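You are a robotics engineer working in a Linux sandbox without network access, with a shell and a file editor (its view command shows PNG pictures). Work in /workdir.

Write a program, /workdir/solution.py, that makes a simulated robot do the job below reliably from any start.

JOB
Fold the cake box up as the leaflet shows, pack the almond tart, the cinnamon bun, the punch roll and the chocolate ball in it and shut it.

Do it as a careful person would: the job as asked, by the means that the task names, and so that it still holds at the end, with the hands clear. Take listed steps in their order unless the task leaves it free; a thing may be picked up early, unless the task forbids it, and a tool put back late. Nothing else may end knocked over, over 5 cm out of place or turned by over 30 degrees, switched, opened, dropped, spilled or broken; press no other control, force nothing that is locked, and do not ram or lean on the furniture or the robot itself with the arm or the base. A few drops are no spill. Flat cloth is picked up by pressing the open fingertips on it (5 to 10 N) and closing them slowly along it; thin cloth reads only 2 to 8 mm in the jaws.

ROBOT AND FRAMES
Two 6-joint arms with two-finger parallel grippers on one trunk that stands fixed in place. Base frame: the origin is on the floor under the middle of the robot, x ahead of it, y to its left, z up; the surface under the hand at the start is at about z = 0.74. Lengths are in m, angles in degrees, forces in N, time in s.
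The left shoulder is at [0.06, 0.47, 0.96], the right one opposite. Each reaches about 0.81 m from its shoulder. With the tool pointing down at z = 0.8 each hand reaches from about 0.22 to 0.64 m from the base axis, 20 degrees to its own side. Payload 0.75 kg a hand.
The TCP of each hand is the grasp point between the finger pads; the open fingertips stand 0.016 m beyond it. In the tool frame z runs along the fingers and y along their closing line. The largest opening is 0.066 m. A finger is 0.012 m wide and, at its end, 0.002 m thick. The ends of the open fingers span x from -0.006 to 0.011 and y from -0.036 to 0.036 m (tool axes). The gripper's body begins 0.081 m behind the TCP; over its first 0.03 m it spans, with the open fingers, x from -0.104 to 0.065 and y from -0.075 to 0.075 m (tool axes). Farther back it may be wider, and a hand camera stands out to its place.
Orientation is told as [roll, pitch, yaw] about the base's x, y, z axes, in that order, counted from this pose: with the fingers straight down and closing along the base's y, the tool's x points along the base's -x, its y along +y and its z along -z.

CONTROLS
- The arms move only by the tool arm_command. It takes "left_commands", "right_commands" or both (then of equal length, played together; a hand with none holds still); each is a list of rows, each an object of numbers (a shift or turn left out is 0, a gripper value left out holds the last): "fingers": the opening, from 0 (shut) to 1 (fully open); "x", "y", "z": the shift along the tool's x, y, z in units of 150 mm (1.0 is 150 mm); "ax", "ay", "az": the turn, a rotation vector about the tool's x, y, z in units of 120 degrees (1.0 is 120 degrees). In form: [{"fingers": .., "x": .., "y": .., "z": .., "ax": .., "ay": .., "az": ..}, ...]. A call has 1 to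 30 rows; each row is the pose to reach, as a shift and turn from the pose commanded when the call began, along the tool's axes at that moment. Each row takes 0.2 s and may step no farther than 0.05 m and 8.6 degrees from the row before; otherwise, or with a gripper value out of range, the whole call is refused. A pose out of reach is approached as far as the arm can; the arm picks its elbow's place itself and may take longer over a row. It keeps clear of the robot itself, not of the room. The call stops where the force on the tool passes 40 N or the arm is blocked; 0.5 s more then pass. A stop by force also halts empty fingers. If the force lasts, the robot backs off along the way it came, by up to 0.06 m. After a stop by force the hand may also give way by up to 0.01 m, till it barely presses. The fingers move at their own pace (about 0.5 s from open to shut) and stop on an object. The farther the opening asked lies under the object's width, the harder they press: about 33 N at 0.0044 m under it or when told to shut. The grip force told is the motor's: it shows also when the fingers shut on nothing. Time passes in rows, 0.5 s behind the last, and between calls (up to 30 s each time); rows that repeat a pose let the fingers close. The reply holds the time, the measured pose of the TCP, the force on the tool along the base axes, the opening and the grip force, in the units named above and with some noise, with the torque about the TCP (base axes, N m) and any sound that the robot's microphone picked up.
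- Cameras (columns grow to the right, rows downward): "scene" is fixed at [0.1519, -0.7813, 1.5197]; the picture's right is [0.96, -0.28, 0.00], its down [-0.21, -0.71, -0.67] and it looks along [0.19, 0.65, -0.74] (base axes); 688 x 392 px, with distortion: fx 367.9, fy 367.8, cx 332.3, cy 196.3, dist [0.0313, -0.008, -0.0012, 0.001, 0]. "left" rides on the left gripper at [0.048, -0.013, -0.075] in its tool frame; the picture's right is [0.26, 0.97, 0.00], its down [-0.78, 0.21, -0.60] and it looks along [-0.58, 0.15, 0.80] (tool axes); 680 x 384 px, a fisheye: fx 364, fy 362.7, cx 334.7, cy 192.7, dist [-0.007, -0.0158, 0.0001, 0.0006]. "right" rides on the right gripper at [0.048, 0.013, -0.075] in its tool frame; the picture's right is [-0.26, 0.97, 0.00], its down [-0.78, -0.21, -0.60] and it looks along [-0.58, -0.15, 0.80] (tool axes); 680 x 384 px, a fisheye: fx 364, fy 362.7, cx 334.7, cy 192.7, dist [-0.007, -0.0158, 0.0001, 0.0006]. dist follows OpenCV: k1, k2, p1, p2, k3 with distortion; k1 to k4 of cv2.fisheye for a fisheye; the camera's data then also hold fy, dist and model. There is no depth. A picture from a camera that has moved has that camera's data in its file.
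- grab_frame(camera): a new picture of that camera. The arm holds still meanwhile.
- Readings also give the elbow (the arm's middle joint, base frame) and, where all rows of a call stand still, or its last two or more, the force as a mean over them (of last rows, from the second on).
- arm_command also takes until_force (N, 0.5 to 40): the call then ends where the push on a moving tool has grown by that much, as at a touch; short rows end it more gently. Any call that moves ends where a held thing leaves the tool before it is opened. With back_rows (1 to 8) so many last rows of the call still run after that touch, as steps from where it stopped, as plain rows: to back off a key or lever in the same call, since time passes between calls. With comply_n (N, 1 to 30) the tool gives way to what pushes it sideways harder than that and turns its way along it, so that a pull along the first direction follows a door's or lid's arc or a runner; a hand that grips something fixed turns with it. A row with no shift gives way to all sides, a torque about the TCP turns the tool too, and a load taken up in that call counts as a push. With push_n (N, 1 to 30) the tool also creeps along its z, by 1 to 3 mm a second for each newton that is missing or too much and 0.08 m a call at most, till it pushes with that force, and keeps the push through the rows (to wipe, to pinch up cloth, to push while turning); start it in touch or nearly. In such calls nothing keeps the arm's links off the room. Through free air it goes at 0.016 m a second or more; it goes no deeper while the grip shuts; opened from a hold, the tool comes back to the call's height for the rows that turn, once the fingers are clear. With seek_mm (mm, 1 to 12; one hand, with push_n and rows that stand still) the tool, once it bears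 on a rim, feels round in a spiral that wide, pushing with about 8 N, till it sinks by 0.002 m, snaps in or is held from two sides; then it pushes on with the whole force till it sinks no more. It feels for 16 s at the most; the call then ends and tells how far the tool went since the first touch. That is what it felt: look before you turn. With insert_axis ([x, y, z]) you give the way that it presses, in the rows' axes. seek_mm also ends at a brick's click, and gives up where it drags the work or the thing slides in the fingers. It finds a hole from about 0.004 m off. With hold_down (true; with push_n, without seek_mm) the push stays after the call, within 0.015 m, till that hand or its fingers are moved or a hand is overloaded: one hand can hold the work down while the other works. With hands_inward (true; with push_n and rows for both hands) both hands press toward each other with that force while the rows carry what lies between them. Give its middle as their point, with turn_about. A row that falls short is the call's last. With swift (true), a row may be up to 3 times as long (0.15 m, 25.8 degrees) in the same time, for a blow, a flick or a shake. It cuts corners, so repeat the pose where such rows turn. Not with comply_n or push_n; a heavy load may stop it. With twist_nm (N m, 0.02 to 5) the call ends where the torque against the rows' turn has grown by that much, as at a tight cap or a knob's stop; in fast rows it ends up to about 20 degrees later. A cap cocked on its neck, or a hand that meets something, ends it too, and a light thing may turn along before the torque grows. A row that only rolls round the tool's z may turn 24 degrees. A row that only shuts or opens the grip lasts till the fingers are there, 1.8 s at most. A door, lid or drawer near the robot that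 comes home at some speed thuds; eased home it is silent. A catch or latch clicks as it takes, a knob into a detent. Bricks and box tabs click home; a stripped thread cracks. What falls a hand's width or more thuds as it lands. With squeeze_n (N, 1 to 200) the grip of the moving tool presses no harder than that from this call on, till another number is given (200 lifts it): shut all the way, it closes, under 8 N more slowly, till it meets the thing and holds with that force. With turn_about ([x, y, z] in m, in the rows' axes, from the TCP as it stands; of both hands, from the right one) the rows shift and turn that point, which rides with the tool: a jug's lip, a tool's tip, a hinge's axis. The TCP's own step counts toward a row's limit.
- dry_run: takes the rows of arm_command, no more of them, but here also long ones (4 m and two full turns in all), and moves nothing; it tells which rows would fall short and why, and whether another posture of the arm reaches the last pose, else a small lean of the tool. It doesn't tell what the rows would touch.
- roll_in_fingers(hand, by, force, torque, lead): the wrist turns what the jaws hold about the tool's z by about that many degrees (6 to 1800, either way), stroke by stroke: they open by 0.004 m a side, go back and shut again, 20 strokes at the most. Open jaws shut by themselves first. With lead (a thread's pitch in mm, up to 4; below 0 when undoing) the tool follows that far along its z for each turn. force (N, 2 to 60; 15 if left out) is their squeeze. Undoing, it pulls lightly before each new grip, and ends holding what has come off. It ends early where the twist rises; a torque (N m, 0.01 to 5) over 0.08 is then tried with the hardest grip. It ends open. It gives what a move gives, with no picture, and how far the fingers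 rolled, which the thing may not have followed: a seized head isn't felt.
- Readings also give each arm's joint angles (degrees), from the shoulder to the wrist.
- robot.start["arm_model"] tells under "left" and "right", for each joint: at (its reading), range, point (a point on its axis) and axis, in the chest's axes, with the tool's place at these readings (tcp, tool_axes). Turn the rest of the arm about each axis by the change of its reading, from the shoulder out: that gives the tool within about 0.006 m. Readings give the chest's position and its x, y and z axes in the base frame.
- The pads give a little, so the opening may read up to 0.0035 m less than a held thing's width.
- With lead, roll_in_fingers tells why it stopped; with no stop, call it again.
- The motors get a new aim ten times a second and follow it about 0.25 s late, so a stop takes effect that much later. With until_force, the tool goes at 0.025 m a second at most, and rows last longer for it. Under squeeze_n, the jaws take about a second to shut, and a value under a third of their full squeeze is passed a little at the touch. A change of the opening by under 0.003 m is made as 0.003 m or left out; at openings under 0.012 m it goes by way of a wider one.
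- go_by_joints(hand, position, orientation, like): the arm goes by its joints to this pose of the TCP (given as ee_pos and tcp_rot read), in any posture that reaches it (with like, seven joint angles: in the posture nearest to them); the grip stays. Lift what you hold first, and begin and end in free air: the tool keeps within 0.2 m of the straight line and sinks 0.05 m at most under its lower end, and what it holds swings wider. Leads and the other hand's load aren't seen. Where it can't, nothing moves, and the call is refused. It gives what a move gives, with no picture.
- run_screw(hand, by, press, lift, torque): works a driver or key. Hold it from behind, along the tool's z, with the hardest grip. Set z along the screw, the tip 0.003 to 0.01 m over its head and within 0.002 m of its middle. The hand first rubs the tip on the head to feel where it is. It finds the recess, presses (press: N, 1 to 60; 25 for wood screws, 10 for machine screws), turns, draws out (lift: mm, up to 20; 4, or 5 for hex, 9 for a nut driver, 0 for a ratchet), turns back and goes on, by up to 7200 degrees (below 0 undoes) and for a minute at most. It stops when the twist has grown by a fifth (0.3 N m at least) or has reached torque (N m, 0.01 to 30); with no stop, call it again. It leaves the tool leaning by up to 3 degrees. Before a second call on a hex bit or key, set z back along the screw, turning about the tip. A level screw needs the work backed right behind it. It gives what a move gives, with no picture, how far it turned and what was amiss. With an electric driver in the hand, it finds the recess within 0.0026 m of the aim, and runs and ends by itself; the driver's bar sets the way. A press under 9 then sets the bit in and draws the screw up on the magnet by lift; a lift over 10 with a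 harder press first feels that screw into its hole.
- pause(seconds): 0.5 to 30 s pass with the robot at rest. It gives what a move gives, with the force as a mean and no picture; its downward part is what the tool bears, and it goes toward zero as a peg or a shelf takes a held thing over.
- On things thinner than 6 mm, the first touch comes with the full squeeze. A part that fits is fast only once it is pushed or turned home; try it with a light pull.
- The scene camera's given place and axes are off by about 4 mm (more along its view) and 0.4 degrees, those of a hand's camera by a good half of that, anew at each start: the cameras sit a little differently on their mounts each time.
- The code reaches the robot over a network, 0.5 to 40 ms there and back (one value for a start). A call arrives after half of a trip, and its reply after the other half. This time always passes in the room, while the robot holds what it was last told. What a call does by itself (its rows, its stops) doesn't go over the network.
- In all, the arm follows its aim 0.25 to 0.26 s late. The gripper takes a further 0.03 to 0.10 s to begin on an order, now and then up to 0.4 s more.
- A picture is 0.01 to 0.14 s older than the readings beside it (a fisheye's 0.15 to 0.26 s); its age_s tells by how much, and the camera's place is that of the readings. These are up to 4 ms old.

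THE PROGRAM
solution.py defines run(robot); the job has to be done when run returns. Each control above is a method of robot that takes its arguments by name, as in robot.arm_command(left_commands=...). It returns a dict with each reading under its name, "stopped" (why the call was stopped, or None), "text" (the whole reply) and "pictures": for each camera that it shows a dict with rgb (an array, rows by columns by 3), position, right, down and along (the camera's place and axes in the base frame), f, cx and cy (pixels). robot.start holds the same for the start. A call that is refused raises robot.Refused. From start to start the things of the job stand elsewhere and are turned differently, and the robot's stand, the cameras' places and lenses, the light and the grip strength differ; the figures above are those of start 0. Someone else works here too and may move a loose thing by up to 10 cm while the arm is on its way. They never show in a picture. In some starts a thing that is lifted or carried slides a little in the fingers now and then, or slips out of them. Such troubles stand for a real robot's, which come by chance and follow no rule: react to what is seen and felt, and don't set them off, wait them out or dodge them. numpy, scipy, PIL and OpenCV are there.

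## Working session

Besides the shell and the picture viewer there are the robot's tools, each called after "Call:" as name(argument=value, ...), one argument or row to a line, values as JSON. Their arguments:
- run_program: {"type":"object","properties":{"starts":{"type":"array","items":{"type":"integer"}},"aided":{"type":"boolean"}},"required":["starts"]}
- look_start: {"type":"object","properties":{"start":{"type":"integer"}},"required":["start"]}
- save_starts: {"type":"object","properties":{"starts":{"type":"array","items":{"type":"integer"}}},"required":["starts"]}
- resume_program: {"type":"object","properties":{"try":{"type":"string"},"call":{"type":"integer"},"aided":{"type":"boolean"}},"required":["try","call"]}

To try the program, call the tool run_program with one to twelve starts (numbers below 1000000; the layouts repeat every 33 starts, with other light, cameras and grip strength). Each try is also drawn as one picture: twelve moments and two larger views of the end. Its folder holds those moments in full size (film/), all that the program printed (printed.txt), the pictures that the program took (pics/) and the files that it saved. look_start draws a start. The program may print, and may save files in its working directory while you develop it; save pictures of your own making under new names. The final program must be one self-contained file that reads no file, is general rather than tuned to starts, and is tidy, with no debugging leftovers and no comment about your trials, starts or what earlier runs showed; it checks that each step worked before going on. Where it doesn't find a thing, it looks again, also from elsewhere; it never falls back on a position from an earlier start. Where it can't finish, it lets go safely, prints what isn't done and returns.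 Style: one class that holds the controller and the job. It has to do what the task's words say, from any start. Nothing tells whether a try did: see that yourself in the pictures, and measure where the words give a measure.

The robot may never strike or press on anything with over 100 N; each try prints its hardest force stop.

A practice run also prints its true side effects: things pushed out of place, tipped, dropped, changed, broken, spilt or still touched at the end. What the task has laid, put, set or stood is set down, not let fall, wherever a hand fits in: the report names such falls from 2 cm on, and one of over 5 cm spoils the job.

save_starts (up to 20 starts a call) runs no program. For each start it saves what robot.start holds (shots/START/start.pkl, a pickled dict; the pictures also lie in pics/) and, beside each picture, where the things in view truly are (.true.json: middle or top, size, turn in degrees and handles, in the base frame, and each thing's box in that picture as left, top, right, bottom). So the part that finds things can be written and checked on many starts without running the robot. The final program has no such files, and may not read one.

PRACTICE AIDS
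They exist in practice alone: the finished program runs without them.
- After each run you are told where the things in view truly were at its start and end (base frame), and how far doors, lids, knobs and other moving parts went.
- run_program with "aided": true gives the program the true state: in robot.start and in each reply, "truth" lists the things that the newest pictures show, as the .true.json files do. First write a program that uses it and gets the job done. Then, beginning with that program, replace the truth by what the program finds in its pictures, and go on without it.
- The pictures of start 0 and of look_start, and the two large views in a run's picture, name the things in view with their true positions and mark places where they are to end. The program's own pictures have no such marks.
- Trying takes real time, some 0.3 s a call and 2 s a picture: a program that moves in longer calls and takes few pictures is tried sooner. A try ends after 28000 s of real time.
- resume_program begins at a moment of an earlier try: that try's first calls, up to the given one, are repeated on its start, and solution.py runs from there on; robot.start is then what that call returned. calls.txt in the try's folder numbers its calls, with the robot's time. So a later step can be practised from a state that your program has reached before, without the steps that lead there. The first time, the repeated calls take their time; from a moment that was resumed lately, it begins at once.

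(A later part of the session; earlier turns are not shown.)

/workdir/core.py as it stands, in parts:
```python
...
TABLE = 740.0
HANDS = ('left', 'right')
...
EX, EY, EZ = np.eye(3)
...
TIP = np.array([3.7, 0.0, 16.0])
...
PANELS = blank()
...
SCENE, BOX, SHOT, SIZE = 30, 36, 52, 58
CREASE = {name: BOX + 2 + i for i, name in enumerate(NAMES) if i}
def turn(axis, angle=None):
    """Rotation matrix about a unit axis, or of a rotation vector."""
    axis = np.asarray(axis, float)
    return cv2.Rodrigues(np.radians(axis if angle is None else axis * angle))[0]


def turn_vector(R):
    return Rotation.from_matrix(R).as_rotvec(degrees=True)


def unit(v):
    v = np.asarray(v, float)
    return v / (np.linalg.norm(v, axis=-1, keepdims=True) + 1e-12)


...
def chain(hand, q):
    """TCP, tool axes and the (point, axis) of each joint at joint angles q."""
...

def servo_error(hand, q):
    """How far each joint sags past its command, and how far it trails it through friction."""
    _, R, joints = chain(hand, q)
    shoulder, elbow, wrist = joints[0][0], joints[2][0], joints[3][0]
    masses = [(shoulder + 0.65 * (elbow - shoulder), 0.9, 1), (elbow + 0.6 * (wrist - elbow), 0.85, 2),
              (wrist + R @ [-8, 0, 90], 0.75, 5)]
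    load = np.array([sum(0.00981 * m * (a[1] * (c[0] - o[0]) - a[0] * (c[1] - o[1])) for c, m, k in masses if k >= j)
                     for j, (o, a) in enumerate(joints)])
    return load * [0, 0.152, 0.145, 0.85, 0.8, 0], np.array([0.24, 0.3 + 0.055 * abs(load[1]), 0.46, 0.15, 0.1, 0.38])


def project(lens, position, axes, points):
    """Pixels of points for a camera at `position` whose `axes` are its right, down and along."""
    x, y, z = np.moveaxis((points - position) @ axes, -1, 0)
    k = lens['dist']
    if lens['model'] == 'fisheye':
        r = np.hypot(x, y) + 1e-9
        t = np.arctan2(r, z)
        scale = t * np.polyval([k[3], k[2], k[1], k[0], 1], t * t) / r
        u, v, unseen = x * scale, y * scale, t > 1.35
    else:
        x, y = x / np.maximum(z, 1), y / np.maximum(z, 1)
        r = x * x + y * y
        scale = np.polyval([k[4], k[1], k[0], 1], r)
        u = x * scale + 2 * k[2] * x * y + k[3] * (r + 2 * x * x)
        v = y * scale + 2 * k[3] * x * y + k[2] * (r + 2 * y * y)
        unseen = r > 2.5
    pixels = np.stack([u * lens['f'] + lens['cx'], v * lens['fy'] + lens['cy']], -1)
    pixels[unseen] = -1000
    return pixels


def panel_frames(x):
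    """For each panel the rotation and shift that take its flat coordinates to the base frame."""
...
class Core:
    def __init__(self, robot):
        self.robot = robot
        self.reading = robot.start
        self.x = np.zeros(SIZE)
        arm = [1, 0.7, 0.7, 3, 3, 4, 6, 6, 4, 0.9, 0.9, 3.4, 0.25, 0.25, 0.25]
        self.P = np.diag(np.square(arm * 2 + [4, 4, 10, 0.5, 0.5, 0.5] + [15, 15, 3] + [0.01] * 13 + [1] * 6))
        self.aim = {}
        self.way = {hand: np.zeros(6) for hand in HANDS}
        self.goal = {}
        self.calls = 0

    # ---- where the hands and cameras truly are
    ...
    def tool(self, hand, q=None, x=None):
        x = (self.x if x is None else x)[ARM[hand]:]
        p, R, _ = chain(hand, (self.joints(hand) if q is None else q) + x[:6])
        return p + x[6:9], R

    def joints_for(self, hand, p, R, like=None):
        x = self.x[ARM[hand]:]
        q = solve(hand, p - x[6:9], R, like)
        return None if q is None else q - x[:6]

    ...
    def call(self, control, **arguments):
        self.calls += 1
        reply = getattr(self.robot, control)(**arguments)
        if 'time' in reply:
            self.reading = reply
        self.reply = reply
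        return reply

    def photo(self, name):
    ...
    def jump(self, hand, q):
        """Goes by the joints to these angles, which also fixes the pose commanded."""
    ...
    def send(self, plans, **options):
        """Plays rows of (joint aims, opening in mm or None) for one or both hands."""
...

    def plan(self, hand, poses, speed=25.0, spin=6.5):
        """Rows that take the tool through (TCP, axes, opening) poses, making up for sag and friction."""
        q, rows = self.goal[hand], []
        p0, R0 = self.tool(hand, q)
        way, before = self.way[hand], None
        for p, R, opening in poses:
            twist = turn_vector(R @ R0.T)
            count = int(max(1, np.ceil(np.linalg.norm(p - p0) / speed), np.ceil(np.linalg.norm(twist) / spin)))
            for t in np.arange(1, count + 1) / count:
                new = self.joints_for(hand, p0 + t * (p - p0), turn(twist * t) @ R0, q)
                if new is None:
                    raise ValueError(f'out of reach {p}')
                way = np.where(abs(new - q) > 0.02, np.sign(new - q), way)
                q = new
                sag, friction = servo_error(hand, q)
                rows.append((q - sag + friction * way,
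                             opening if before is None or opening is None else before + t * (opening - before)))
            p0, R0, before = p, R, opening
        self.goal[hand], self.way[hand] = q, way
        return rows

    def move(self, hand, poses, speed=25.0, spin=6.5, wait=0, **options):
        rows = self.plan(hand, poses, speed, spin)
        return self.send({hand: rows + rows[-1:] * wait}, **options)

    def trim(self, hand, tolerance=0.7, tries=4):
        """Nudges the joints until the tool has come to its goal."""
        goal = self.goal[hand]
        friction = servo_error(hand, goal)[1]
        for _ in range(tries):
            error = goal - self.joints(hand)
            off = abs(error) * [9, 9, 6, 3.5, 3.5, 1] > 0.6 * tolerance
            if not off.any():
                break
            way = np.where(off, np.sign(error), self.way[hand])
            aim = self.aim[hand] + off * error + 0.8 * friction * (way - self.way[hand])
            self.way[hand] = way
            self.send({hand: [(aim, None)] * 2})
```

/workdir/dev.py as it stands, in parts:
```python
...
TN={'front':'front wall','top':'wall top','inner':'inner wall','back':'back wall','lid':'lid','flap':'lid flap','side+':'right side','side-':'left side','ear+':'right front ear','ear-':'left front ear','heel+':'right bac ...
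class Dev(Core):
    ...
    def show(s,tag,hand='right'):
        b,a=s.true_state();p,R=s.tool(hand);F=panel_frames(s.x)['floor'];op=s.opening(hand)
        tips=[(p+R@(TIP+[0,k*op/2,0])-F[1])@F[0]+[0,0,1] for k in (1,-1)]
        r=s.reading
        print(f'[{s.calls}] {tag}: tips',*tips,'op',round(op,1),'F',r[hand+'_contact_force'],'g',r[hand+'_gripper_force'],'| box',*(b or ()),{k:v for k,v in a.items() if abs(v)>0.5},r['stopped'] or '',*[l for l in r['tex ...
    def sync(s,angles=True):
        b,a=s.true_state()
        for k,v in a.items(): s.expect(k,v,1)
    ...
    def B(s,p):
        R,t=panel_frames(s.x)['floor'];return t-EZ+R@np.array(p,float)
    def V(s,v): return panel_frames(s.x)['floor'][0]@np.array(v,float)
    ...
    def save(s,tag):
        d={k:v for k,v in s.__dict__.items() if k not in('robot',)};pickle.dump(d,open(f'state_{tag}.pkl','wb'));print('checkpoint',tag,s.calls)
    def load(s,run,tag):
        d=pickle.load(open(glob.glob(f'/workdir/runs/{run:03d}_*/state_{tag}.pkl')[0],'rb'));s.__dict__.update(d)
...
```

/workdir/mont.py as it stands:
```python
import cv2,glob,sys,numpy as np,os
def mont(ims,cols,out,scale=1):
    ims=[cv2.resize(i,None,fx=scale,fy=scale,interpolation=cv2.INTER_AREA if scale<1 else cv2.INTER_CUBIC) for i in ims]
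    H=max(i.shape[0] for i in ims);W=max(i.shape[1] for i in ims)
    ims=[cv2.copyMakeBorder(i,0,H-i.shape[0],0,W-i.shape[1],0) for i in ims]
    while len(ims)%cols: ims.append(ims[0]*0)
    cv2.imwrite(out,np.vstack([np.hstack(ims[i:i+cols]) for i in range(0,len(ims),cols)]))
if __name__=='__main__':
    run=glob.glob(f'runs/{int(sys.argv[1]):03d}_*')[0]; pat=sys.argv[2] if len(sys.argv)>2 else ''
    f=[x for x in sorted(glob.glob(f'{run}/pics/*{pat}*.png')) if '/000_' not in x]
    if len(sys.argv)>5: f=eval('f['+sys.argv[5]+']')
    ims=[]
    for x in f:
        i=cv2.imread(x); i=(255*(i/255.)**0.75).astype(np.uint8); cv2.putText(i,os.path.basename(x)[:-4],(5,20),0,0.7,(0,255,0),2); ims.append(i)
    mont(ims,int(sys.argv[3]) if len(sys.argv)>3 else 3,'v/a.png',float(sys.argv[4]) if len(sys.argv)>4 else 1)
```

```bash
cd /workdir; head -28 runs/016_start12/printed.txt
```

```text
[57] near: tips [138.2   0.2   6.6] [72.2 -0.1  8.1] op 66.0 F [1.1, 1.7, 2.5] g 0.2 | box [ 433. -199.  741.] 166.0 0 {'side+': 3.3} 
[58] down: tips [137.6   0.2   1.7] [72.1  0.1  3.4] op 65.5 F [-5.8, -4.8, 21.8] g 0.0 | box [ 433. -199.  741.] 166.0 0 {'side+': 3.3} 
[59] squeeze: tips [133.1  -2.4   1.6] [72.4 -2.5  3.2] op 60.7 F [-9.8, -8.3, 19.8] g 7.5 | box [ 435. -198.  741.] 166.0 0 {'side+': 3.5} 
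[60] force: tips [132.2  -3.4   6.1] [71.8 -3.4  3.2] op 60.5 F [-9.7, -9.1, 20.6] g 7.1 | box [ 436. -197.  741.] 166.0 0 {'side+': 8.6} 
[61] roll 8: tips [131.2  -3.6  11.3] [71.6 -3.6  3.3] op 60.2 F [-8.1, -7.6, 19.6] g 6.1 | box [ 436. -197.  741.] 166.0 0 {'side+': 14.5} 
[62] roll 14: tips [129.7  -3.9  17.5] [71.6 -3.8  3.3] op 59.8 F [-8.1, -7.3, 18.9] g 4.3 | box [ 436. -197.  741.] 166.0 0 {'side+': 21.7} 
[63] roll 20: tips [126.9  -3.8  23. ] [73.1 -3.9  3.4] op 57.3 F [-6.8, -5.1, 18.2] g 6.7 | box [ 437. -197.  741.] 166.0 0 {'side+': 28.2} 
[64] roll 26: tips [123.9  -3.9  28.8] [72.9 -4.   3.8] op 56.8 F [-7.2, -6.7, 17.4] g 4.4 | box [ 437. -197.  741.] 166.0 0 {'side+': 35.0} 
[65] roll 32: tips [112.6  -3.4  25.3] [78.2 -3.8  4. ] op 40.5 F [-3.8, -2.7, 9.0] g 0.0 | box [ 438. -197.  741.] 166.0 0 {'side+': 14.8} 
checkpoint up0 65
[66] open: tips [130.9   0.2  43.3] [75.1  0.1  8. ] op 66.0 F [7.0, 4.4, -4.4] g 0.1 | box [ 442. -197.  741.] 166.0 0 {'side+': 14.8} 
[74] near: tips [138.4  -0.2   6.8] [72.4 -0.4  8.2] op 66.0 F [-0.9, -0.3, -4.3] g 0.1 | box [ 442. -197.  741.] 166.0 0 {'side+': 14.8} 
[75] down: tips [137.1  -2.3   1.6] [71.7 -2.1  3.2] op 65.5 F [-5.9, -7.3, 17.8] g 0.0 | box [ 443. -197.  741.] 166.0 0 {'side+': 14.8} 
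[76] squeeze: tips [132.8  -3.6   2. ] [73.3 -3.6  3.3] op 59.5 F [-9.2, -7.4, 19.4] g 6.4 | box [ 443. -196.  741.] 166.0 0 {'side+': 15.3} 
[77] force: tips [131.9  -3.7   5.7] [73.  -4.   3.1] op 59.0 F [-8.3, -7.1, 18.1] g 4.9 | box [ 443. -195.  741.] 166.0 0 {'side+': 20.1} 
[78] roll 8: tips [130.2  -3.7  11. ] [74.5 -4.5  3.3] op 56.3 F [-8.6, -6.4, 15.9] g 6.9 | box [ 444. -195.  741.] 166.0 0 {'side+': 26.6} 
[79] roll 14: tips [128.4  -3.8  17. ] [74.4 -4.5  3.5] op 55.7 F [-8.7, -5.7, 17.8] g 3.9 | box [ 444. -195.  741.] 166.0 0 {'side+': 33.9} 
[80] roll 20: tips [125.7  -4.   21.7] [76.  -4.9  3.7] op 52.8 F [-6.6, -2.7, 15.3] g 5.2 | box [ 445. -195.  741.] 166.0 0 {'side+': 39.7} 
[81] roll 26: tips [122.2  -4.   25.3] [79.4 -5.1  3.8] op 47.9 F [-7.8, -3.7, 15.2] g 5.2 | box [ 447. -196.  741.] 166.0 0 {'side+': 43.8} 
[82] roll 32: tips [119.2  -4.1  29.1] [79.2 -5.2  3.5] op 47.5 F [-11.9, -5.6, 18.3] g 4.6 | box [ 448. -196.  741.] 166.0 0 {'side+': 49.8} 
[83] roll 38: tips [115.3  -4.9  33.3] [79.3 -6.   4.1] op 46.4 F [-3.5, -0.6, 16.0] g 5.2 | box [ 448. -196.  741.] 165.0 0 {'side+': 56.0} 
[84] roll 44: tips [111.9  -4.6  37.1] [79.1 -5.8  4.3] op 46.4 F [-11.5, -5.2, 16.3] g 5.7 | box [ 448. -196.  741.] 165.0 0 {'side+': 62.1} 
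checkpoint up1 84
[85] open: tips [123.6  -0.9  54.4] [76.7 -1.6  8. ] op 66.0 F [7.7, 5.4, -5.3] g 0.0 | box [ 448. -202.  754.] 165.0 7 {'back': 1.1, 'side+': 27.7} 
[93] near: tips [138.6   4.8   6.2] [72.8  0.6  7.6] op 66.0 F [5.3, 4.2, -4.5] g 0.0 | box [ 462. -210.  741.] 163.0 0 {'front': 0.7, 'side+': 27.9, 'ear+': 1.0, 'wing+': 1.1} 
[94] down: tips [138.8   4.    1.9] [73.6 -0.1  3.2] op 65.3 F [-4.4, -3.4, 19.9] g 0.0 | box [ 462. -210.  748.] 163.0 5 {'front': 0.7, 'back': 1.5, 'side+': 8.2, 'ear+': 1.0, 'wing+': 1.1} 
[95] squeeze: tips [130.7  -0.5   1.9] [73.  -4.6  3.2] op 57.8 F [-7.9, -6.8, 16.5] g 0.0 | box [ 464. -205.  748.] 163.0 5 {'front': 0.7, 'back': 1.4, 'side+': 8.0, 'ear+': 1.0, 'wing+': 1.1} 
[96] force: tips [122.7  -1.4   5.5] [75.  -5.1  3.5] op 47.9 F [-4.7, -4.2, 12.3] g 8.5 | box [ 463. -203.  743.] 164.0 2 {'front': 0.7, 'side+': 7.7, 'ear+': 1.0, 'wing+': 1.1} 
```

```bash
cd /workdir; cat > solution.py <<'E'
import sys;sys.path.insert(0,'/workdir')
from dev import *
def run(robot):
    s=Dev(robot);s.load(16,'up1');h='right'
    R=turn(s.V([0,1,0]),44)@s.tool(h,s.goal[h])[1];sg=np.sign(R[:,1]@s.V([1,0,0]))
    def pose(X,z,roll,op,cmd=None):
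        Rr=turn(s.V([0,-1,0]),roll)@R
        return s.B([X,0,z])-Rr@(TIP+[0,-sg*op/2,0]),Rr,op if cmd is None else cmd
    z=-5
    for op in (50,54,58,62):
        s.move(h,[pose(76,z,44,op)],wait=1,squeeze_n=200);s.show(f'open {op}')
    s.move(h,[pose(76,z,20,64)],wait=1);s.show('back')
    s.move(h,[pose(76,-3,0,64)],wait=1);s.show('back')
    for op in (56,52,48,44,40,34,28,20,12,6):
        s.move(h,[pose(76,-3,0,op)],wait=1);s.show(f'close {op}')
    s.photo('scene');s.photo(h);s.save('shut')
    for op in (12,20,30,40,50):
        s.move(h,[pose(76,-3,0,op)],wait=1);s.show(f'open {op}')
    s.call('pause',seconds=10);s.show('later')
    for op in (40,30,20,12,5):
        s.move(h,[pose(76,-3,0,op)],wait=1);s.show(f'close {op}')
    for a in (15,30,45):
        s.move(h,[pose(76,-3,a,5)],wait=1);s.show(f'roll {a}')
    s.photo('scene');s.photo(h)
    for a in (30,15,0):
        s.move(h,[pose(76,-3,a,10)],wait=1);s.show(f'roll {a}')
    for op in (20,30,40):
        s.move(h,[pose(76,-3,0,op)],wait=1);s.show(f'open {op}')
    s.call('pause',seconds=10);s.show('later')
E
```

```text
(no output)
```

Call:
resume_program(
  try="016_start12",
  call=84,
  aided=true,
)

```text
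start 12: the program ran to its end; ended at 155 s after 43 calls; force stops 0; side effects: cake box is still touched; picture: runs/017_start12/film.png
truly, at the start (base frame, m): cake box middle [0.43, -0.204, 0.741], turned 166.0 degrees; almond tart middle [0.461, 0.078, 0.752], turned -9.0 degrees; cake box inside top [0.43, -0.205, 0.742], turned 166.0 degrees; cinnamon bun middle [0.375, 0.073, 0.753], turned 63.0 degrees; punch roll middle [0.327, 0.167, 0.752], turned -82.0 degrees; chocolate ball middle [0.531, 0.148, 0.756], turned -118.0 degrees; cake box right side middle [0.324, -0.177, 0.741], turned to -0.0 degrees (shut 90.0, open 0.0); cake box front wall middle [0.457, -0.094, 0.741], turned to -0.0 degrees (shut 90.0, open 0.0); cake box right front ear middle [0.351, -0.067, 0.741], turned to -0.0 degrees (shut 90.0, open 0.0); cake box back wall middle [0.403, -0.314, 0.741], turned to -0.0 degrees (shut 90.0, open 0.0); cake box right back ear middle [0.297, -0.287, 0.741], turned to 0.0 degrees (shut 90.0, open 0.0); cake box wall top middle [0.464, -0.066, 0.741], turned to -0.0 degrees (shut 90.0, open 0.0); cake box left side middle [0.536, -0.23, 0.741], turned to -0.0 degrees (shut 90.0, open 0.0); cake box inner wall middle [0.471, -0.039, 0.741], turned to -0.0 degrees (shut 90.0, open 0.0); cake box left front ear middle [0.563, -0.119, 0.741], turned to -0.0 degrees (shut 90.0, open 0.0); cake box left back ear middle [0.509, -0.339, 0.741], turned to 0.0 degrees (shut 90.0, open 0.0)
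truly, at the end (base frame, m): cake box middle [0.451, -0.198, 0.741], turned 166.0 degrees; almond tart middle [0.461, 0.078, 0.752], turned -9.0 degrees; cake box inside top [0.451, -0.199, 0.742], turned 166.0 degrees; cinnamon bun middle [0.375, 0.073, 0.753], turned 63.0 degrees; punch roll middle [0.327, 0.167, 0.752], turned -82.0 degrees; chocolate ball middle [0.531, 0.148, 0.756], turned -118.0 degrees; cake box right side middle [0.36, -0.175, 0.765], turned to 67.0 degrees (shut 90.0, open 0.0); cake box right front ear middle [0.387, -0.065, 0.765], turned to -0.0 degrees (shut 90.0, open 0.0); cake box right back ear middle [0.333, -0.285, 0.765], turned to 0.0 degrees (shut 90.0, open 0.0); cake box front wall middle [0.478, -0.088, 0.741], turned to 0.0 degrees (shut 90.0, open 0.0); cake box back wall middle [0.424, -0.308, 0.741], turned to 0.0 degrees (shut 90.0, open 0.0); cake box wall top middle [0.485, -0.06, 0.741], turned to -0.0 degrees (shut 90.0, open 0.0); cake box inner wall middle [0.491, -0.033, 0.741], turned to -0.0 degrees (shut 90.0, open 0.0); cake box left side middle [0.558, -0.224, 0.741], turned to 0.0 degrees (shut 90.0, open 0.0); cake box right lid wing middle [0.299, -0.394, 0.741], turned to 0.6 degrees (shut 90.0, open 0.0); cake box left front ear middle [0.584, -0.113, 0.741], turned to 0.0 degrees (shut 90.0, open 0.0)
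truly, parts that move: cake box right side turns from 90 (shut) to 0 (open) degrees: -0 at the start, -0 to 125.2 on the way, 67 at the end; cake box front wall turns from 90 (shut) to 0 (open) degrees: -0 at the start, -0 to 0.3 on the way, 0 at the end; cake box right front ear turns from 90 (shut) to 0 (open) degrees: -0 at the start, -0 to -0 on the way, -0 at the end; cake box back wall turns from 90 (shut) to 0 (open) degrees: -0 at the start, -0 to 0.1 on the way, 0 at the end; cake box right back ear turns from 90 (shut) to 0 (open) degrees: 0 at the start, 0 to 0 on the way, 0 at the end; cake box wall top turns from 90 (shut) to 0 (open) degrees: -0 at the start, -0 to -0 on the way, -0 at the end; cake box left side turns from 90 (shut) to 0 (open) degrees: -0 at the start, -0 to -0 on the way, 0 at the end; cake box inner wall turns from 90 (shut) to 0 (open) degrees: -0 at the start, -0 to -0 on the way, -0 at the end
.3, 'wing+': 0.6} 
[108] open 50: tips [120.6  -1.8   2.6] [70.  -2.1  3.4] op 50.6 F [6.1, 3.3, 1.7] g 0.7 | box [ 452. -199.  741.] 166.0 0 {'side+': 41.0, 'wing+': 0.6} 
[109] later: tips [120.7  -1.7   2.6] [70.2 -2.1  3.4] op 50.5 F [5.8, 2.7, 1.7] g 0.5 | box [ 452. -199.  741.] 166.0 0 {'side+': 41.0, 'wing+': 0.6} 
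[110] close 40: tips [114.8  -2.    3.1] [74.7 -2.6  3.3] op 40.1 F [-7.9, -6.4, 15.8] g 0.0 | box [ 449. -197.  741.] 167.0 0 {'side+': 41.0, 'wing+': 0.6} 
[111] close 30: tips [106.3  -3.5   3.1] [76.6 -4.   3.2] op 29.7 F [-9.7, -6.4, 16.0] g 0.1 | box [ 450. -197.  741.] 166.0 0 {'side+': 51.0, 'wing+': 0.6} 
[112] close 20: tips [98.  -4.1  3.1] [78.6 -4.5  3.2] op 19.4 F [-9.5, -5.0, 15.2] g 0.1 | box [ 448. -196.  741.] 166.0 0 {'side+': 63.8, 'wing+': 0.6} 
[113] close 12: tips [91.4 -4.6  3.2] [79.3 -4.9  3.3] op 12.1 F [-9.5, -4.9, 15.4] g 0.1 | box [ 447. -195.  741.] 167.0 0 {'side+': 72.8} 
[114] close 5: tips [84.  -5.6  3.1] [78.5 -5.7  3.1] op 5.5 F [-7.9, -3.8, 15.6] g 0.0 | box [ 448. -194.  741.] 167.0 0 {'side+': 80.3} 
[115] roll 15: tips [82.7 -5.9  4.6] [78.2 -5.9  3.3] op 4.7 F [-9.0, -4.7, 11.6] g 0.0 | box [ 448. -194.  741.] 167.0 0 {'side+': 96.3} 
[116] roll 30: tips [82.1 -5.7  5.8] [78.  -5.8  3.5] op 4.7 F [-7.7, -3.4, 10.4] g 0.1 | box [ 448. -194.  741.] 167.0 0 {'side+': 110.9} 
[117] roll 45: tips [81.4 -5.8  7.3] [77.9 -5.9  3.7] op 5.0 F [-7.0, -2.4, 10.4] g 0.0 | box [ 448. -194.  741.] 167.0 0 {'side+': 125.1} 
[121] roll 30: tips [85.3 -5.5  8.8] [76.9 -5.7  4. ] op 9.7 F [5.3, 5.1, 1.8] g 0.0 | box [ 449. -194.  741.] 167.0 0 {'side+': 105.5} 
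[122] roll 15: tips [86.6 -5.8  6.1] [77.2 -5.9  3.6] op 9.7 F [5.2, 4.4, 1.0] g 0.0 | box [ 449. -194.  741.] 167.0 0 {'side+': 91.0} 
[123] roll 0: tips [86.8 -6.   3.4] [77.  -6.1  3.5] op 9.8 F [4.0, 3.9, 2.3] g 0.0 | box [ 449. -194.  741.] 167.0 0 {'side+': 76.2} 
[124] open 20: tips [92.6 -4.9  3.5] [72.7 -5.2  3.7] op 19.9 F [5.9, 4.9, 1.2] g 0.4 | box [ 451. -196.  741.] 166.0 0 {'side+': 67.2} 
[125] open 30: tips [100.6  -3.4   3. ] [70.5 -3.8  3.5] op 30.1 F [7.0, 4.5, 1.2] g 0.1 | box [ 451. -197.  741.] 166.0 0 {'side+': 67.1, 'wing+': 0.6} 
[126] open 40: tips [108.8  -2.3   2.9] [68.4 -2.7  3.5] op 40.4 F [5.4, 3.0, 1.7] g 1.3 | box [ 451. -198.  741.] 166.0 0 {'side+': 67.0, 'wing+': 0.6} 
[127] later: tips [108.9  -2.4   3. ] [68.5 -2.7  3.6] op 40.4 F [5.4, 3.5, 1.7] g 0.8 | box [ 451. -198.  741.] 166.0 0 {'side+': 67.0, 'wing+': 0.6}
```

```bash
cd /workdir; head -30 runs/017_start12/printed.txt
```

```text
[85] open 50: tips [112.7  -5.5  38.6] [77.  -6.4  4.1] op 49.6 F [7.7, 4.3, 4.0] g 0.1 | box [ 450. -196.  741.] 165.0 0 {'side+': 27.7} 
[86] open 54: tips [115.2  -5.3  40.9] [77.  -6.2  4.1] op 53.0 F [7.9, 5.9, 2.4] g 0.0 | box [ 450. -196.  741.] 165.0 0 {'side+': 27.7, 'wing+': 0.6} 
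[87] open 58: tips [118.3  -5.2  44. ] [77.  -6.2  4.3] op 57.3 F [6.9, 4.2, 2.7] g 0.1 | box [ 450. -197.  741.] 165.0 0 {'side+': 27.7, 'wing+': 0.6} 
[88] open 62: tips [121.2  -4.9  47.3] [77.  -6.1  4.4] op 61.6 F [6.4, 3.7, 4.1] g 0.0 | box [ 450. -197.  741.] 165.0 0 {'side+': 27.7, 'wing+': 0.6} 
[89] back: tips [135.2  -5.1  24.6] [77.2 -6.1  3.7] op 61.7 F [4.3, 4.6, 3.6] g 0.0 | box [ 450. -197.  741.] 165.0 0 {'side+': 27.7, 'wing+': 0.6} 
[90] back: tips [138.7  -5.    3. ] [76.6 -5.7  3.5] op 62.1 F [3.8, 4.8, 2.8] g 0.0 | box [ 450. -197.  741.] 165.0 0 {'side+': 27.1, 'wing+': 0.6} 
[91] close 56: tips [133.8  -4.2   3.1] [78.4 -5.2  3.3] op 55.5 F [-8.0, -3.7, 13.2] g 0.0 | box [ 448. -196.  741.] 165.0 0 {'side+': 26.9, 'wing+': 0.6} 
[92] close 52: tips [130.5  -4.5   3.1] [78.7 -5.5  3.4] op 51.8 F [-8.7, -5.4, 13.8] g 0.0 | box [ 448. -196.  741.] 166.0 0 {'side+': 26.9, 'wing+': 0.6} 
[93] close 48: tips [126.3  -4.5   3. ] [79.  -5.3  3.4] op 47.3 F [-8.1, -4.7, 13.1] g 0.1 | box [ 448. -195.  741.] 166.0 0 {'side+': 26.9, 'wing+': 0.6} 
[94] close 44: tips [123.3  -4.9   3. ] [79.  -5.7  3.1] op 44.3 F [-9.1, -4.9, 14.3] g 0.4 | box [ 448. -195.  741.] 166.0 0 {'side+': 27.6, 'wing+': 0.6} 
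[95] close 40: tips [117.4  -6.5   2.9] [79.1 -7.2  3.2] op 38.3 F [-6.8, -2.9, 13.7] g 1.7 | box [ 448. -195.  741.] 166.0 0 {'side+': 37.9, 'wing+': 0.6} 
[96] close 34: tips [111.4  -6.5   3. ] [79.  -7.   3.1] op 32.4 F [-7.2, -3.2, 12.3] g 0.6 | box [ 448. -195.  741.] 166.0 0 {'side+': 47.2, 'wing+': 0.6} 
[97] close 28: tips [105.9  -6.7   3.1] [79.3 -7.3  3.3] op 26.6 F [-7.0, -2.9, 12.7] g 0.8 | box [ 448. -194.  741.] 166.0 0 {'side+': 55.0, 'wing+': 0.6} 
[98] close 20: tips [99.9 -6.8  3.3] [80.2 -7.2  3.3] op 19.7 F [-9.1, -4.9, 14.0] g 0.0 | box [ 447. -193.  741.] 167.0 0 {'side+': 63.8, 'wing+': 0.6} 
[99] close 12: tips [91.9 -6.7  3.2] [79.8 -7.   3.3] op 12.1 F [-7.9, -2.6, 11.4] g 0.1 | box [ 447. -193.  741.] 167.0 0 {'side+': 72.5} 
[100] close 6: tips [86.6 -7.   3. ] [80.2 -7.1  3.1] op 6.4 F [-8.0, -3.8, 14.5] g 0.0 | box [ 447. -193.  741.] 167.0 0 {'side+': 79.0} 
checkpoint shut 103
[104] open 12: tips [90.  -7.1  3.1] [77.5 -7.4  3.2] op 12.5 F [3.5, 4.9, 3.2] g 0.1 | box [ 449. -193.  741.] 167.0 0 {'side+': 72.4} 
[105] open 20: tips [94.2 -5.5  3.3] [74.4 -5.8  3.5] op 19.8 F [5.4, 6.2, 0.8] g 1.1 | box [ 451. -196.  741.] 166.0 0 {'side+': 64.4, 'wing+': 0.6} 
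[106] open 30: tips [101.3  -4.2   3. ] [71.2 -4.5  3.4] op 30.1 F [6.4, 5.5, 1.3] g 1.3 | box [ 453. -197.  741.] 166.0 0 {'side+': 53.7, 'wing+': 0.6} 
[107] open 40: tips [110.5  -2.4   3.1] [70.2 -2.8  3.5] op 40.3 F [7.6, 4.6, 1.0] g 1.2 | box [ 452. -198.  741.] 166.0 0 {'side+': 41.3, 'wing+': 0.6} 
[108] open 50: tips [120.6  -1.8   2.6] [70.  -2.1  3.4] op 50.6 F [6.1, 3.3, 1.7] g 0.7 | box [ 452. -199.  741.] 166.0 0 {'side+': 41.0, 'wing+': 0.6} 
[109] later: tips [120.7  -1.7   2.6] [70.2 -2.1  3.4] op 50.5 F [5.8, 2.7, 1.7] g 0.5 | box [ 452. -199.  741.] 166.0 0 {'side+': 41.0, 'wing+': 0.6} 
[110] close 40: tips [114.8  -2.    3.1] [74.7 -2.6  3.3] op 40.1 F [-7.9, -6.4, 15.8] g 0.0 | box [ 449. -197.  741.] 167.0 0 {'side+': 41.0, 'wing+': 0.6} 
[111] close 30: tips [106.3  -3.5   3.1] [76.6 -4.   3.2] op 29.7 F [-9.7, -6.4, 16.0] g 0.1 | box [ 450. -197.  741.] 166.0 0 {'side+': 51.0, 'wing+': 0.6} 
[112] close 20: tips [98.  -4.1  3.1] [78.6 -4.5  3.2] op 19.4 F [-9.5, -5.0, 15.2] g 0.1 | box [ 448. -196.  741.] 166.0 0 {'side+': 63.8, 'wing+': 0.6} 
[113] close 12: tips [91.4 -4.6  3.2] [79.3 -4.9  3.3] op 12.1 F [-9.5, -4.9, 15.4] g 0.1 | box [ 447. -195.  741.] 167.0 0 {'side+': 72.8} 
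[114] close 5: tips [84.  -5.6  3.1] [78.5 -5.7  3.1] op 5.5 F [-7.9, -3.8, 15.6] g 0.0 | box [ 448. -194.  741.] 167.0 0 {'side+': 80.3} 
[115] roll 15: tips [82.7 -5.9  4.6] [78.2 -5.9  3.3] op 4.7 F [-9.0, -4.7, 11.6] g 0.0 | box [ 448. -194.  741.] 167.0 0 {'side+': 96.3} 
[116] roll 30: tips [82.1 -5.7  5.8] [78.  -5.8  3.5] op 4.7 F [-7.7, -3.4, 10.4] g 0.1 | box [ 448. -194.  741.] 167.0 0 {'side+': 110.9} 
```

```bash
cd /workdir; python3 - <<'E'
s=open('core.py').read()
old=s[s.index("def servo_error"):s.index("def project")]
new='''def servo_error(hand, q, press=0.0):
    """How far each joint sags past its command while the tool presses down, and how far friction holds it back."""
    p, R, joints = chain(hand, q)
    shoulder, elbow, wrist = joints[0][0], joints[2][0], joints[3][0]
    weights = [(shoulder + 0.65 * (elbow - shoulder), 8.8, 1), (elbow + 0.6 * (wrist - elbow), 8.3, 2),
               (wrist + R @ [-8, 0, 90], 7.4, 5), (p + R @ TIP, -press, 5)]
    load = np.array([sum(w * (a[1] * (c[0] - o[0]) - a[0] * (c[1] - o[1])) for c, w, k in weights if k >= j) / 1000
                     for j, (o, a) in enumerate(joints)])
    return load * [0, 0.152, 0.145, 0.85, 0.8, 0], np.array([0.24, 0.3 + 0.055 * abs(load[1]), 0.46, 0.15, 0.1, 0.38])


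'''
s=s.replace(old,new)
old=s[s.index("    def plan(self"):s.index("    def trim")]
new='''    def plan(self, hand, poses, speed=25.0, spin=6.5, press=0.0):
        """Rows that take the tool through (TCP, axes, opening) poses, making up for sag and friction."""
        q, rows = self.goal[hand], []
        p0, R0 = self.tool(hand, q)
        way, before, pressed = self.way[hand], None, self.press[hand]
        for p, R, opening in poses:
            twist = turn_vector(R @ R0.T)
            count = int(np.ceil(max(1, np.linalg.norm(p - p0) / speed, np.linalg.norm(twist) / spin,
                                    abs(press - pressed) / 6)))
            for t in np.arange(1, count + 1) / count:
                new = self.joints_for(hand, p0 + t * (p - p0), turn(twist * t) @ R0, q)
                if new is None:
                    raise ValueError(f'out of reach {p}')
                way = np.where(abs(new - q) > 0.02, np.sign(new - q), way)
                q = new
                sag, friction = servo_error(hand, q, pressed + t * (press - pressed))
                rows.append((q - sag + friction * way,
                             opening if before is None or opening is None else before + t * (opening - before)))
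            p0, R0, before, pressed = p, R, opening, press
        self.goal[hand], self.way[hand], self.press[hand] = q, way, press
        return rows

    def move(self, hand, poses, speed=25.0, spin=6.5, press=0.0, wait=0, **options):
        rows = self.plan(hand, poses, speed, spin, press)
        return self.send({hand: rows + rows[-1:] * wait}, **options)

'''
s=s.replace(old,new)
s=s.replace("        self.goal = {}\n","        self.goal = {}\n        self.press = {hand: 0.0 for hand in HANDS}\n")
open('core.py','w').write(s)
E
cat >> dev.py <<'E'
    def track(s):
        T=s.T();s.sync()
        F=panel_frames(np.zeros(SIZE)+np.r_[np.zeros(BOX+3),s.x[BOX+3:]]);a=[];b=[]
        PV={'side+':(83.5,0),'side-':(-83.5,0),'front':(0,-87.1),'back':(0,87.1),'lid':(0,139.3),'top':(0,-139.2),'flap':(0,307)}
        for k,v in PV.items():
            t=T.get('cake box '+TN[k])
            if t: R,o=F[k];a.append((R@[*v,0]+o)[:2]);b.append(1000*np.array(t['pivot'][:2]))
        if 'cake box' in T: a.append([0,0]);b.append(1000*np.array(T['cake box']['centre'][:2]))
        a=np.array(a)@[1,1j];b=np.array(b)@[1,1j]
        r=((b-b.mean())*np.conj(a-a.mean())).sum();r/=abs(r);o=b.mean()-r*a.mean()
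        s.x[BOX:BOX+3]=[o.real,o.imag,np.degrees(np.angle(r))%360]
    def hover(s,h,p,R,z=150):
        p0,R0=s.tool(h,s.goal[h])
        if p0[2]<TABLE+z-5: s.move(h,[(np.r_[p0[:2],TABLE+z],R0,None)])
        q=s.joints_for(h,np.r_[p[:2],TABLE+z],R);s.jump(h,q)
    def facing(s,h,p,u,flip=None):
        c=[]
        for sg in (1,-1):
            R=np.c_[np.cross(sg*u,-EZ),sg*u,-EZ];q=s.joints_for(h,p,R);c.append((abs(q[5]) if flip is None else -sg*flip,sg,R))
        return min(c,key=lambda t:t[0])[1:]
    def stance(s,name,along=0,flip=None,h='right'):
        parent,pt,ax,_=PANELS[name];R,t=panel_frames(s.x)[parent];ax=np.array([*ax,0.])
        c=t+R@(np.array([*pt,0])+along*ax);c[2]=TABLE;a=R@ax;u=unit(np.cross(EZ,a))
        sg,R0=s.facing(h,c+30*EZ,u,flip)
        def pose(d,z,roll,op,cmd=None):
            Rr=turn(np.cross(u,EZ),roll)@R0
            return c+d*u+(z+1.4)*EZ-Rr@(TIP+[0,-sg*op/2,0]),Rr,op if cmd is None else cmd
        return pose
    def raise_flap(s,name,w,along=0,flip=None,over=50,h='right',F=15,rolls=(14,28,42)):
        s.track();pose=s.stance(name,along,flip);d=max(w+3-66,-13);wide=w+3-d
        s.hover(h,*pose(d,0,-1.5,wide)[:2])
        s.move(h,[pose(d,8,-1.5,wide)],squeeze_n=200);s.trim(h);s.show('near')
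        s.move(h,[pose(d,2,-1.5,wide)],speed=3,press=F,wait=1);s.show('down')
        s.move(h,[pose(d,2,-1.5,wide-5,wide-7)],press=F,wait=3);s.show('squeeze')
        for k,roll in enumerate(rolls):
            op=s.opening(h)
            s.move(h,[pose(d,2,roll,op-roll/15,op-4-roll/15)],spin=4,press=F,squeeze_n=4);s.show(f'roll {roll}')
            s.move(h,[pose(d,2,roll,wide),pose(d,2,-0.5,wide)],press=F,speed=10);s.show('back')
            if k<len(rolls)-1:
                s.move(h,[pose(d,2,-0.5,wide-6,wide-10)],press=F,wait=3);s.show('squeeze')
        s.move(h,[pose(d,8,0,wide)]);s.track();pose=s.stance(name,along,flip)
        s.move(h,[pose(-4,8,0,w+8)]);s.move(h,[pose(-4,2,0,w+8)],speed=3,press=F);s.show('again')
        s.move(h,[pose(-4,2,0,op) for op in np.arange(w+4,4,-4)]+[pose(-4,2,0,5)],press=F,wait=1);s.show('closed')
        s.move(h,[pose(-4,2,over,5)],press=F*0.6,wait=1);s.show('over')
        s.move(h,[pose(-4,2,0,5)]+[pose(-4,2,0,op) for op in np.arange(9,36,4)],press=F*0.6);s.show('opened')
        s.move(h,[pose(-8,70,0,40)]);s.show('off')
    def flatten(s,name,w,along=0,flip=None,h='right',F=10,end=5):
        s.track();pose=s.stance(name,along,flip);d=-w-4
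        a=s.x[CREASE[name]];start=max(d,w*np.cos(np.radians(a))+5-66)
        s.hover(h,*pose(start,0,0,66)[:2])
        s.move(h,[pose(start,w+10,0,66),pose(start,w-15,0,66),pose(d,8,0,66)]);s.show('near')
        s.move(h,[pose(d,2,0,66)],speed=3,press=F);s.show('down')
        for x,z in [(10,12),(2,22),(-8,22),(-16,17),(-21,10),(-23,end)]:
            s.move(h,[pose(d,2,np.degrees(np.arctan2(z,x-d)),np.hypot(z,x-d))],speed=5,spin=4,press=F,wait=1);s.show(f'push {x} {z}')
        for x,z in [(-16,17),(-8,22),(2,22),(10,12)]:
            s.move(h,[pose(d,2,np.degrees(np.arctan2(z,x-d)),np.hypot(z,x-d))],speed=8,press=F)
        s.show('back')
        s.move(h,[pose(d,70,0,66)]);s.show('off')
E
cat > solution.py <<'E'
import sys;sys.path.insert(0,'/workdir')
from dev import *
def run(robot):
    s=Dev(robot);s.load(8,'low');h='right'
    s.move(h,[(s.tool(h)[0]+100*EZ,s.tool(h)[1],66)]);s.photo('scene')
    s.raise_flap('side+',52.1);s.photo('scene');s.save('a')
    s.flatten('side+',52.1);s.photo('scene');s.save('b')
    s.raise_flap('side-',52.1);s.photo('scene');s.save('c')
    s.flatten('side-',52.1,end=9);s.photo('scene');s.save('d')
E
```

```text
(no output)
```

Call:
resume_program(
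  try="008_start12",
  call=30,
  aided=true,
)

```text
start 12: the program ran to its end; ended at 148 s after 84 calls; force stops 0; side effects: none; picture: runs/018_start12/film.png
truly, at the start (base frame, m): cake box middle [0.43, -0.204, 0.741], turned 166.0 degrees; almond tart middle [0.461, 0.078, 0.752], turned -9.0 degrees; cake box inside top [0.43, -0.205, 0.742], turned 166.0 degrees; cinnamon bun middle [0.375, 0.073, 0.753], turned 63.0 degrees; punch roll middle [0.327, 0.167, 0.752], turned -82.0 degrees; chocolate ball middle [0.531, 0.148, 0.756], turned -118.0 degrees; cake box right side middle [0.324, -0.177, 0.741], turned to -0.0 degrees (shut 90.0, open 0.0); cake box front wall middle [0.457, -0.094, 0.741], turned to -0.0 degrees (shut 90.0, open 0.0); cake box right front ear middle [0.351, -0.067, 0.741], turned to -0.0 degrees (shut 90.0, open 0.0); cake box back wall middle [0.403, -0.314, 0.741], turned to -0.0 degrees (shut 90.0, open 0.0); cake box right back ear middle [0.297, -0.287, 0.741], turned to 0.0 degrees (shut 90.0, open 0.0); cake box wall top middle [0.464, -0.066, 0.741], turned to -0.0 degrees (shut 90.0, open 0.0); cake box left side middle [0.536, -0.23, 0.741], turned to -0.0 degrees (shut 90.0, open 0.0); cake box inner wall middle [0.471, -0.039, 0.741], turned to -0.0 degrees (shut 90.0, open 0.0); cake box left front ear middle [0.563, -0.119, 0.741], turned to -0.0 degrees (shut 90.0, open 0.0); cake box left back ear middle [0.509, -0.339, 0.741], turned to 0.0 degrees (shut 90.0, open 0.0)
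truly, at the end (base frame, m): cake box middle [0.429, -0.199, 0.741], turned 167.0 degrees; almond tart middle [0.461, 0.078, 0.752], turned -9.0 degrees; cake box inside top [0.429, -0.2, 0.742], turned 167.0 degrees; cinnamon bun middle [0.375, 0.073, 0.753], turned 63.0 degrees; punch roll middle [0.327, 0.167, 0.752], turned -82.0 degrees; chocolate ball middle [0.531, 0.148, 0.756], turned -118.0 degrees; cake box left side middle [0.536, -0.223, 0.741], turned to 0.1 degrees (shut 90.0, open 0.0); cake box left front ear middle [0.561, -0.112, 0.741], turned to 0.1 degrees (shut 90.0, open 0.0); cake box front wall middle [0.454, -0.088, 0.741], turned to 0.1 degrees (shut 90.0, open 0.0); cake box left back ear middle [0.511, -0.333, 0.741], turned to 0.1 degrees (shut 90.0, open 0.0); cake box back wall middle [0.404, -0.309, 0.741], turned to 0.0 degrees (shut 90.0, open 0.0); cake box wall top middle [0.46, -0.061, 0.741], turned to -0.0 degrees (shut 90.0, open 0.0); cake box right side middle [0.322, -0.175, 0.741], turned to 0.1 degrees (shut 90.0, open 0.0); cake box inner wall middle [0.466, -0.033, 0.741], turned to -0.0 degrees (shut 90.0, open 0.0); cake box right front ear middle [0.347, -0.064, 0.741], turned to 0.1 degrees (shut 90.0, open 0.0); cake box right back ear middle [0.298, -0.285, 0.741], turned to 0.1 degrees (shut 90.0, open 0.0)
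truly, parts that move: cake box right side turns from 90 (shut) to 0 (open) degrees: -0 at the start, -0 to 0.3 on the way, 0.1 at the end; cake box front wall turns from 90 (shut) to 0 (open) degrees: -0 at the start, -0 to 0.2 on the way, 0.1 at the end; cake box right front ear turns from 90 (shut) to 0 (open) degrees: -0 at the start, -0 to 0.1 on the way, 0.1 at the end; cake box back wall turns from 90 (shut) to 0 (open) degrees: -0 at the start, -0 to -0 on the way, 0 at the end; cake box right back ear turns from 90 (shut) to 0 (open) degrees: 0 at the start, 0 to 0.2 on the way, 0.1 at the end; cake box wall top turns from 90 (shut) to 0 (open) degrees: -0 at the start, -0 to -0 on the way, -0 at the end; cake box left side turns from 90 (shut) to 0 (open) degrees: -0 at the start, -0 to 0.2 on the way, 0.1 at the end; cake box inner wall turns from 90 (shut) to 0 (open) degrees: -0 at the start, -0 to -0 on the way, -0 at the end
3   2.7] [-137.6    0.9    1.9] op 66.0 F [-8.0, -4.2, 9.3] g 0.0 | box [ 421. -200.  741.] 168.0 0 {} 
[88] squeeze: tips [-73.1   1.2   2.4] [-132.6    1.4    1.8] op 59.5 F [2.1, 0.5, 8.6] g 7.0 | box [ 423. -200.  741.] 168.0 0 {} 
[89] roll 42: tips [-72.1   0.4   3.9] [-112.3    0.8   39.2] op 53.5 F [0.2, 1.0, 10.8] g 0.0 | box [ 423. -200.  741.] 168.0 0 {} 
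[90] back: tips [-72.3   0.1   2.8] [-137.5   -0.     2.2] op 65.3 F [-5.4, -0.8, 8.4] g 0.1 | box [ 422. -200.  741.] 168.0 0 {} 
[93] again: tips [-76.7   1.6   2.6] [-138.3    1.8    2.3] op 61.6 F [-0.3, 0.3, 9.2] g 0.9 | box [ 422. -200.  741.] 168.0 0 {} 
[94] closed: tips [-80.9   3.6   2.8] [-89.8   3.6   2.8] op 8.9 F [-3.0, -2.6, 8.8] g 1.7 | box [ 421. -202.  741.] 168.0 0 {} 
[95] over: tips [-81.9   2.3   4.1] [-84.6   2.3   7.3] op 4.2 F [0.5, 0.0, 8.0] g 0.2 | box [ 420. -202.  741.] 168.0 0 {} 
[96] opened: tips [-75.7  -1.3   2.9] [-108.5   -1.5    2.6] op 32.8 F [-10.5, -4.5, 7.9] g 0.1 | box [ 427. -200.  741.] 168.0 0 {} 
[97] off: tips [-75.4  -1.   73.5] [-115.2   -1.3   73.6] op 39.8 F [0.5, -0.7, -4.8] g 0.0 | box [ 430. -200.  741.] 167.0 0 {} 
checkpoint c 98
[101] near: tips [-27.5  -0.6   8.7] [-93.3  -0.7   8.8] op 65.8 F [8.9, 5.2, -4.5] g 0.0 | box [ 430. -200.  741.] 167.0 0 {} 
[102] down: tips [-26.2   1.3   2.9] [-91.8   1.1   2.8] op 65.6 F [3.4, 1.4, 10.5] g 0.1 | box [ 430. -200.  741.] 167.0 0 {} 
[103] push 10 12: tips [-26.2   1.2   3.7] [-91.1   1.5  14.9] op 65.8 F [5.0, 4.5, 3.6] g 0.1 | box [ 430. -200.  741.] 167.0 0 {} 
[104] push 2 22: tips [-26.9   1.3   3.7] [-85.4   1.7  25.7] op 62.5 F [3.7, 3.0, 5.3] g 0.0 | box [ 430. -200.  741.] 167.0 0 {} 
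[105] push -8 22: tips [-29.    1.3   4. ] [-76.7   1.6  25.6] op 52.4 F [5.8, 3.5, 2.7] g 0.1 | box [ 432. -201.  741.] 167.0 0 {} 
[106] push -16 17: tips [-29.5   1.9   3.7] [-68.2   2.1  20.1] op 42.1 F [-4.5, -4.6, 7.0] g 0.0 | box [ 432. -201.  741.] 167.0 0 {} 
[107] push -21 10: tips [-29.5   2.1   3.5] [-63.5   2.2  13.3] op 35.4 F [-4.8, -4.1, 6.1] g 0.1 | box [ 432. -201.  741.] 167.0 0 {} 
[108] push -23 9: tips [-29.    2.1   3.6] [-63.2   2.2  12.8] op 35.4 F [-2.8, -2.1, 7.6] g 0.1 | box [ 432. -201.  741.] 167.0 0 {} 
[112] back: tips [-25.3   0.6   3.4] [-90.2   0.1  15.1] op 66.0 F [-7.4, -4.3, 9.5] g 0.1 | box [ 429. -199.  741.] 167.0 0 {} 
[113] off: tips [-27.4  -1.5  70.2] [-93.3  -1.5  70.5] op 65.9 F [-0.1, 1.0, -3.8] g 0.0 | box [ 429. -199.  741.] 167.0 0 {} 
checkpoint d 114
```

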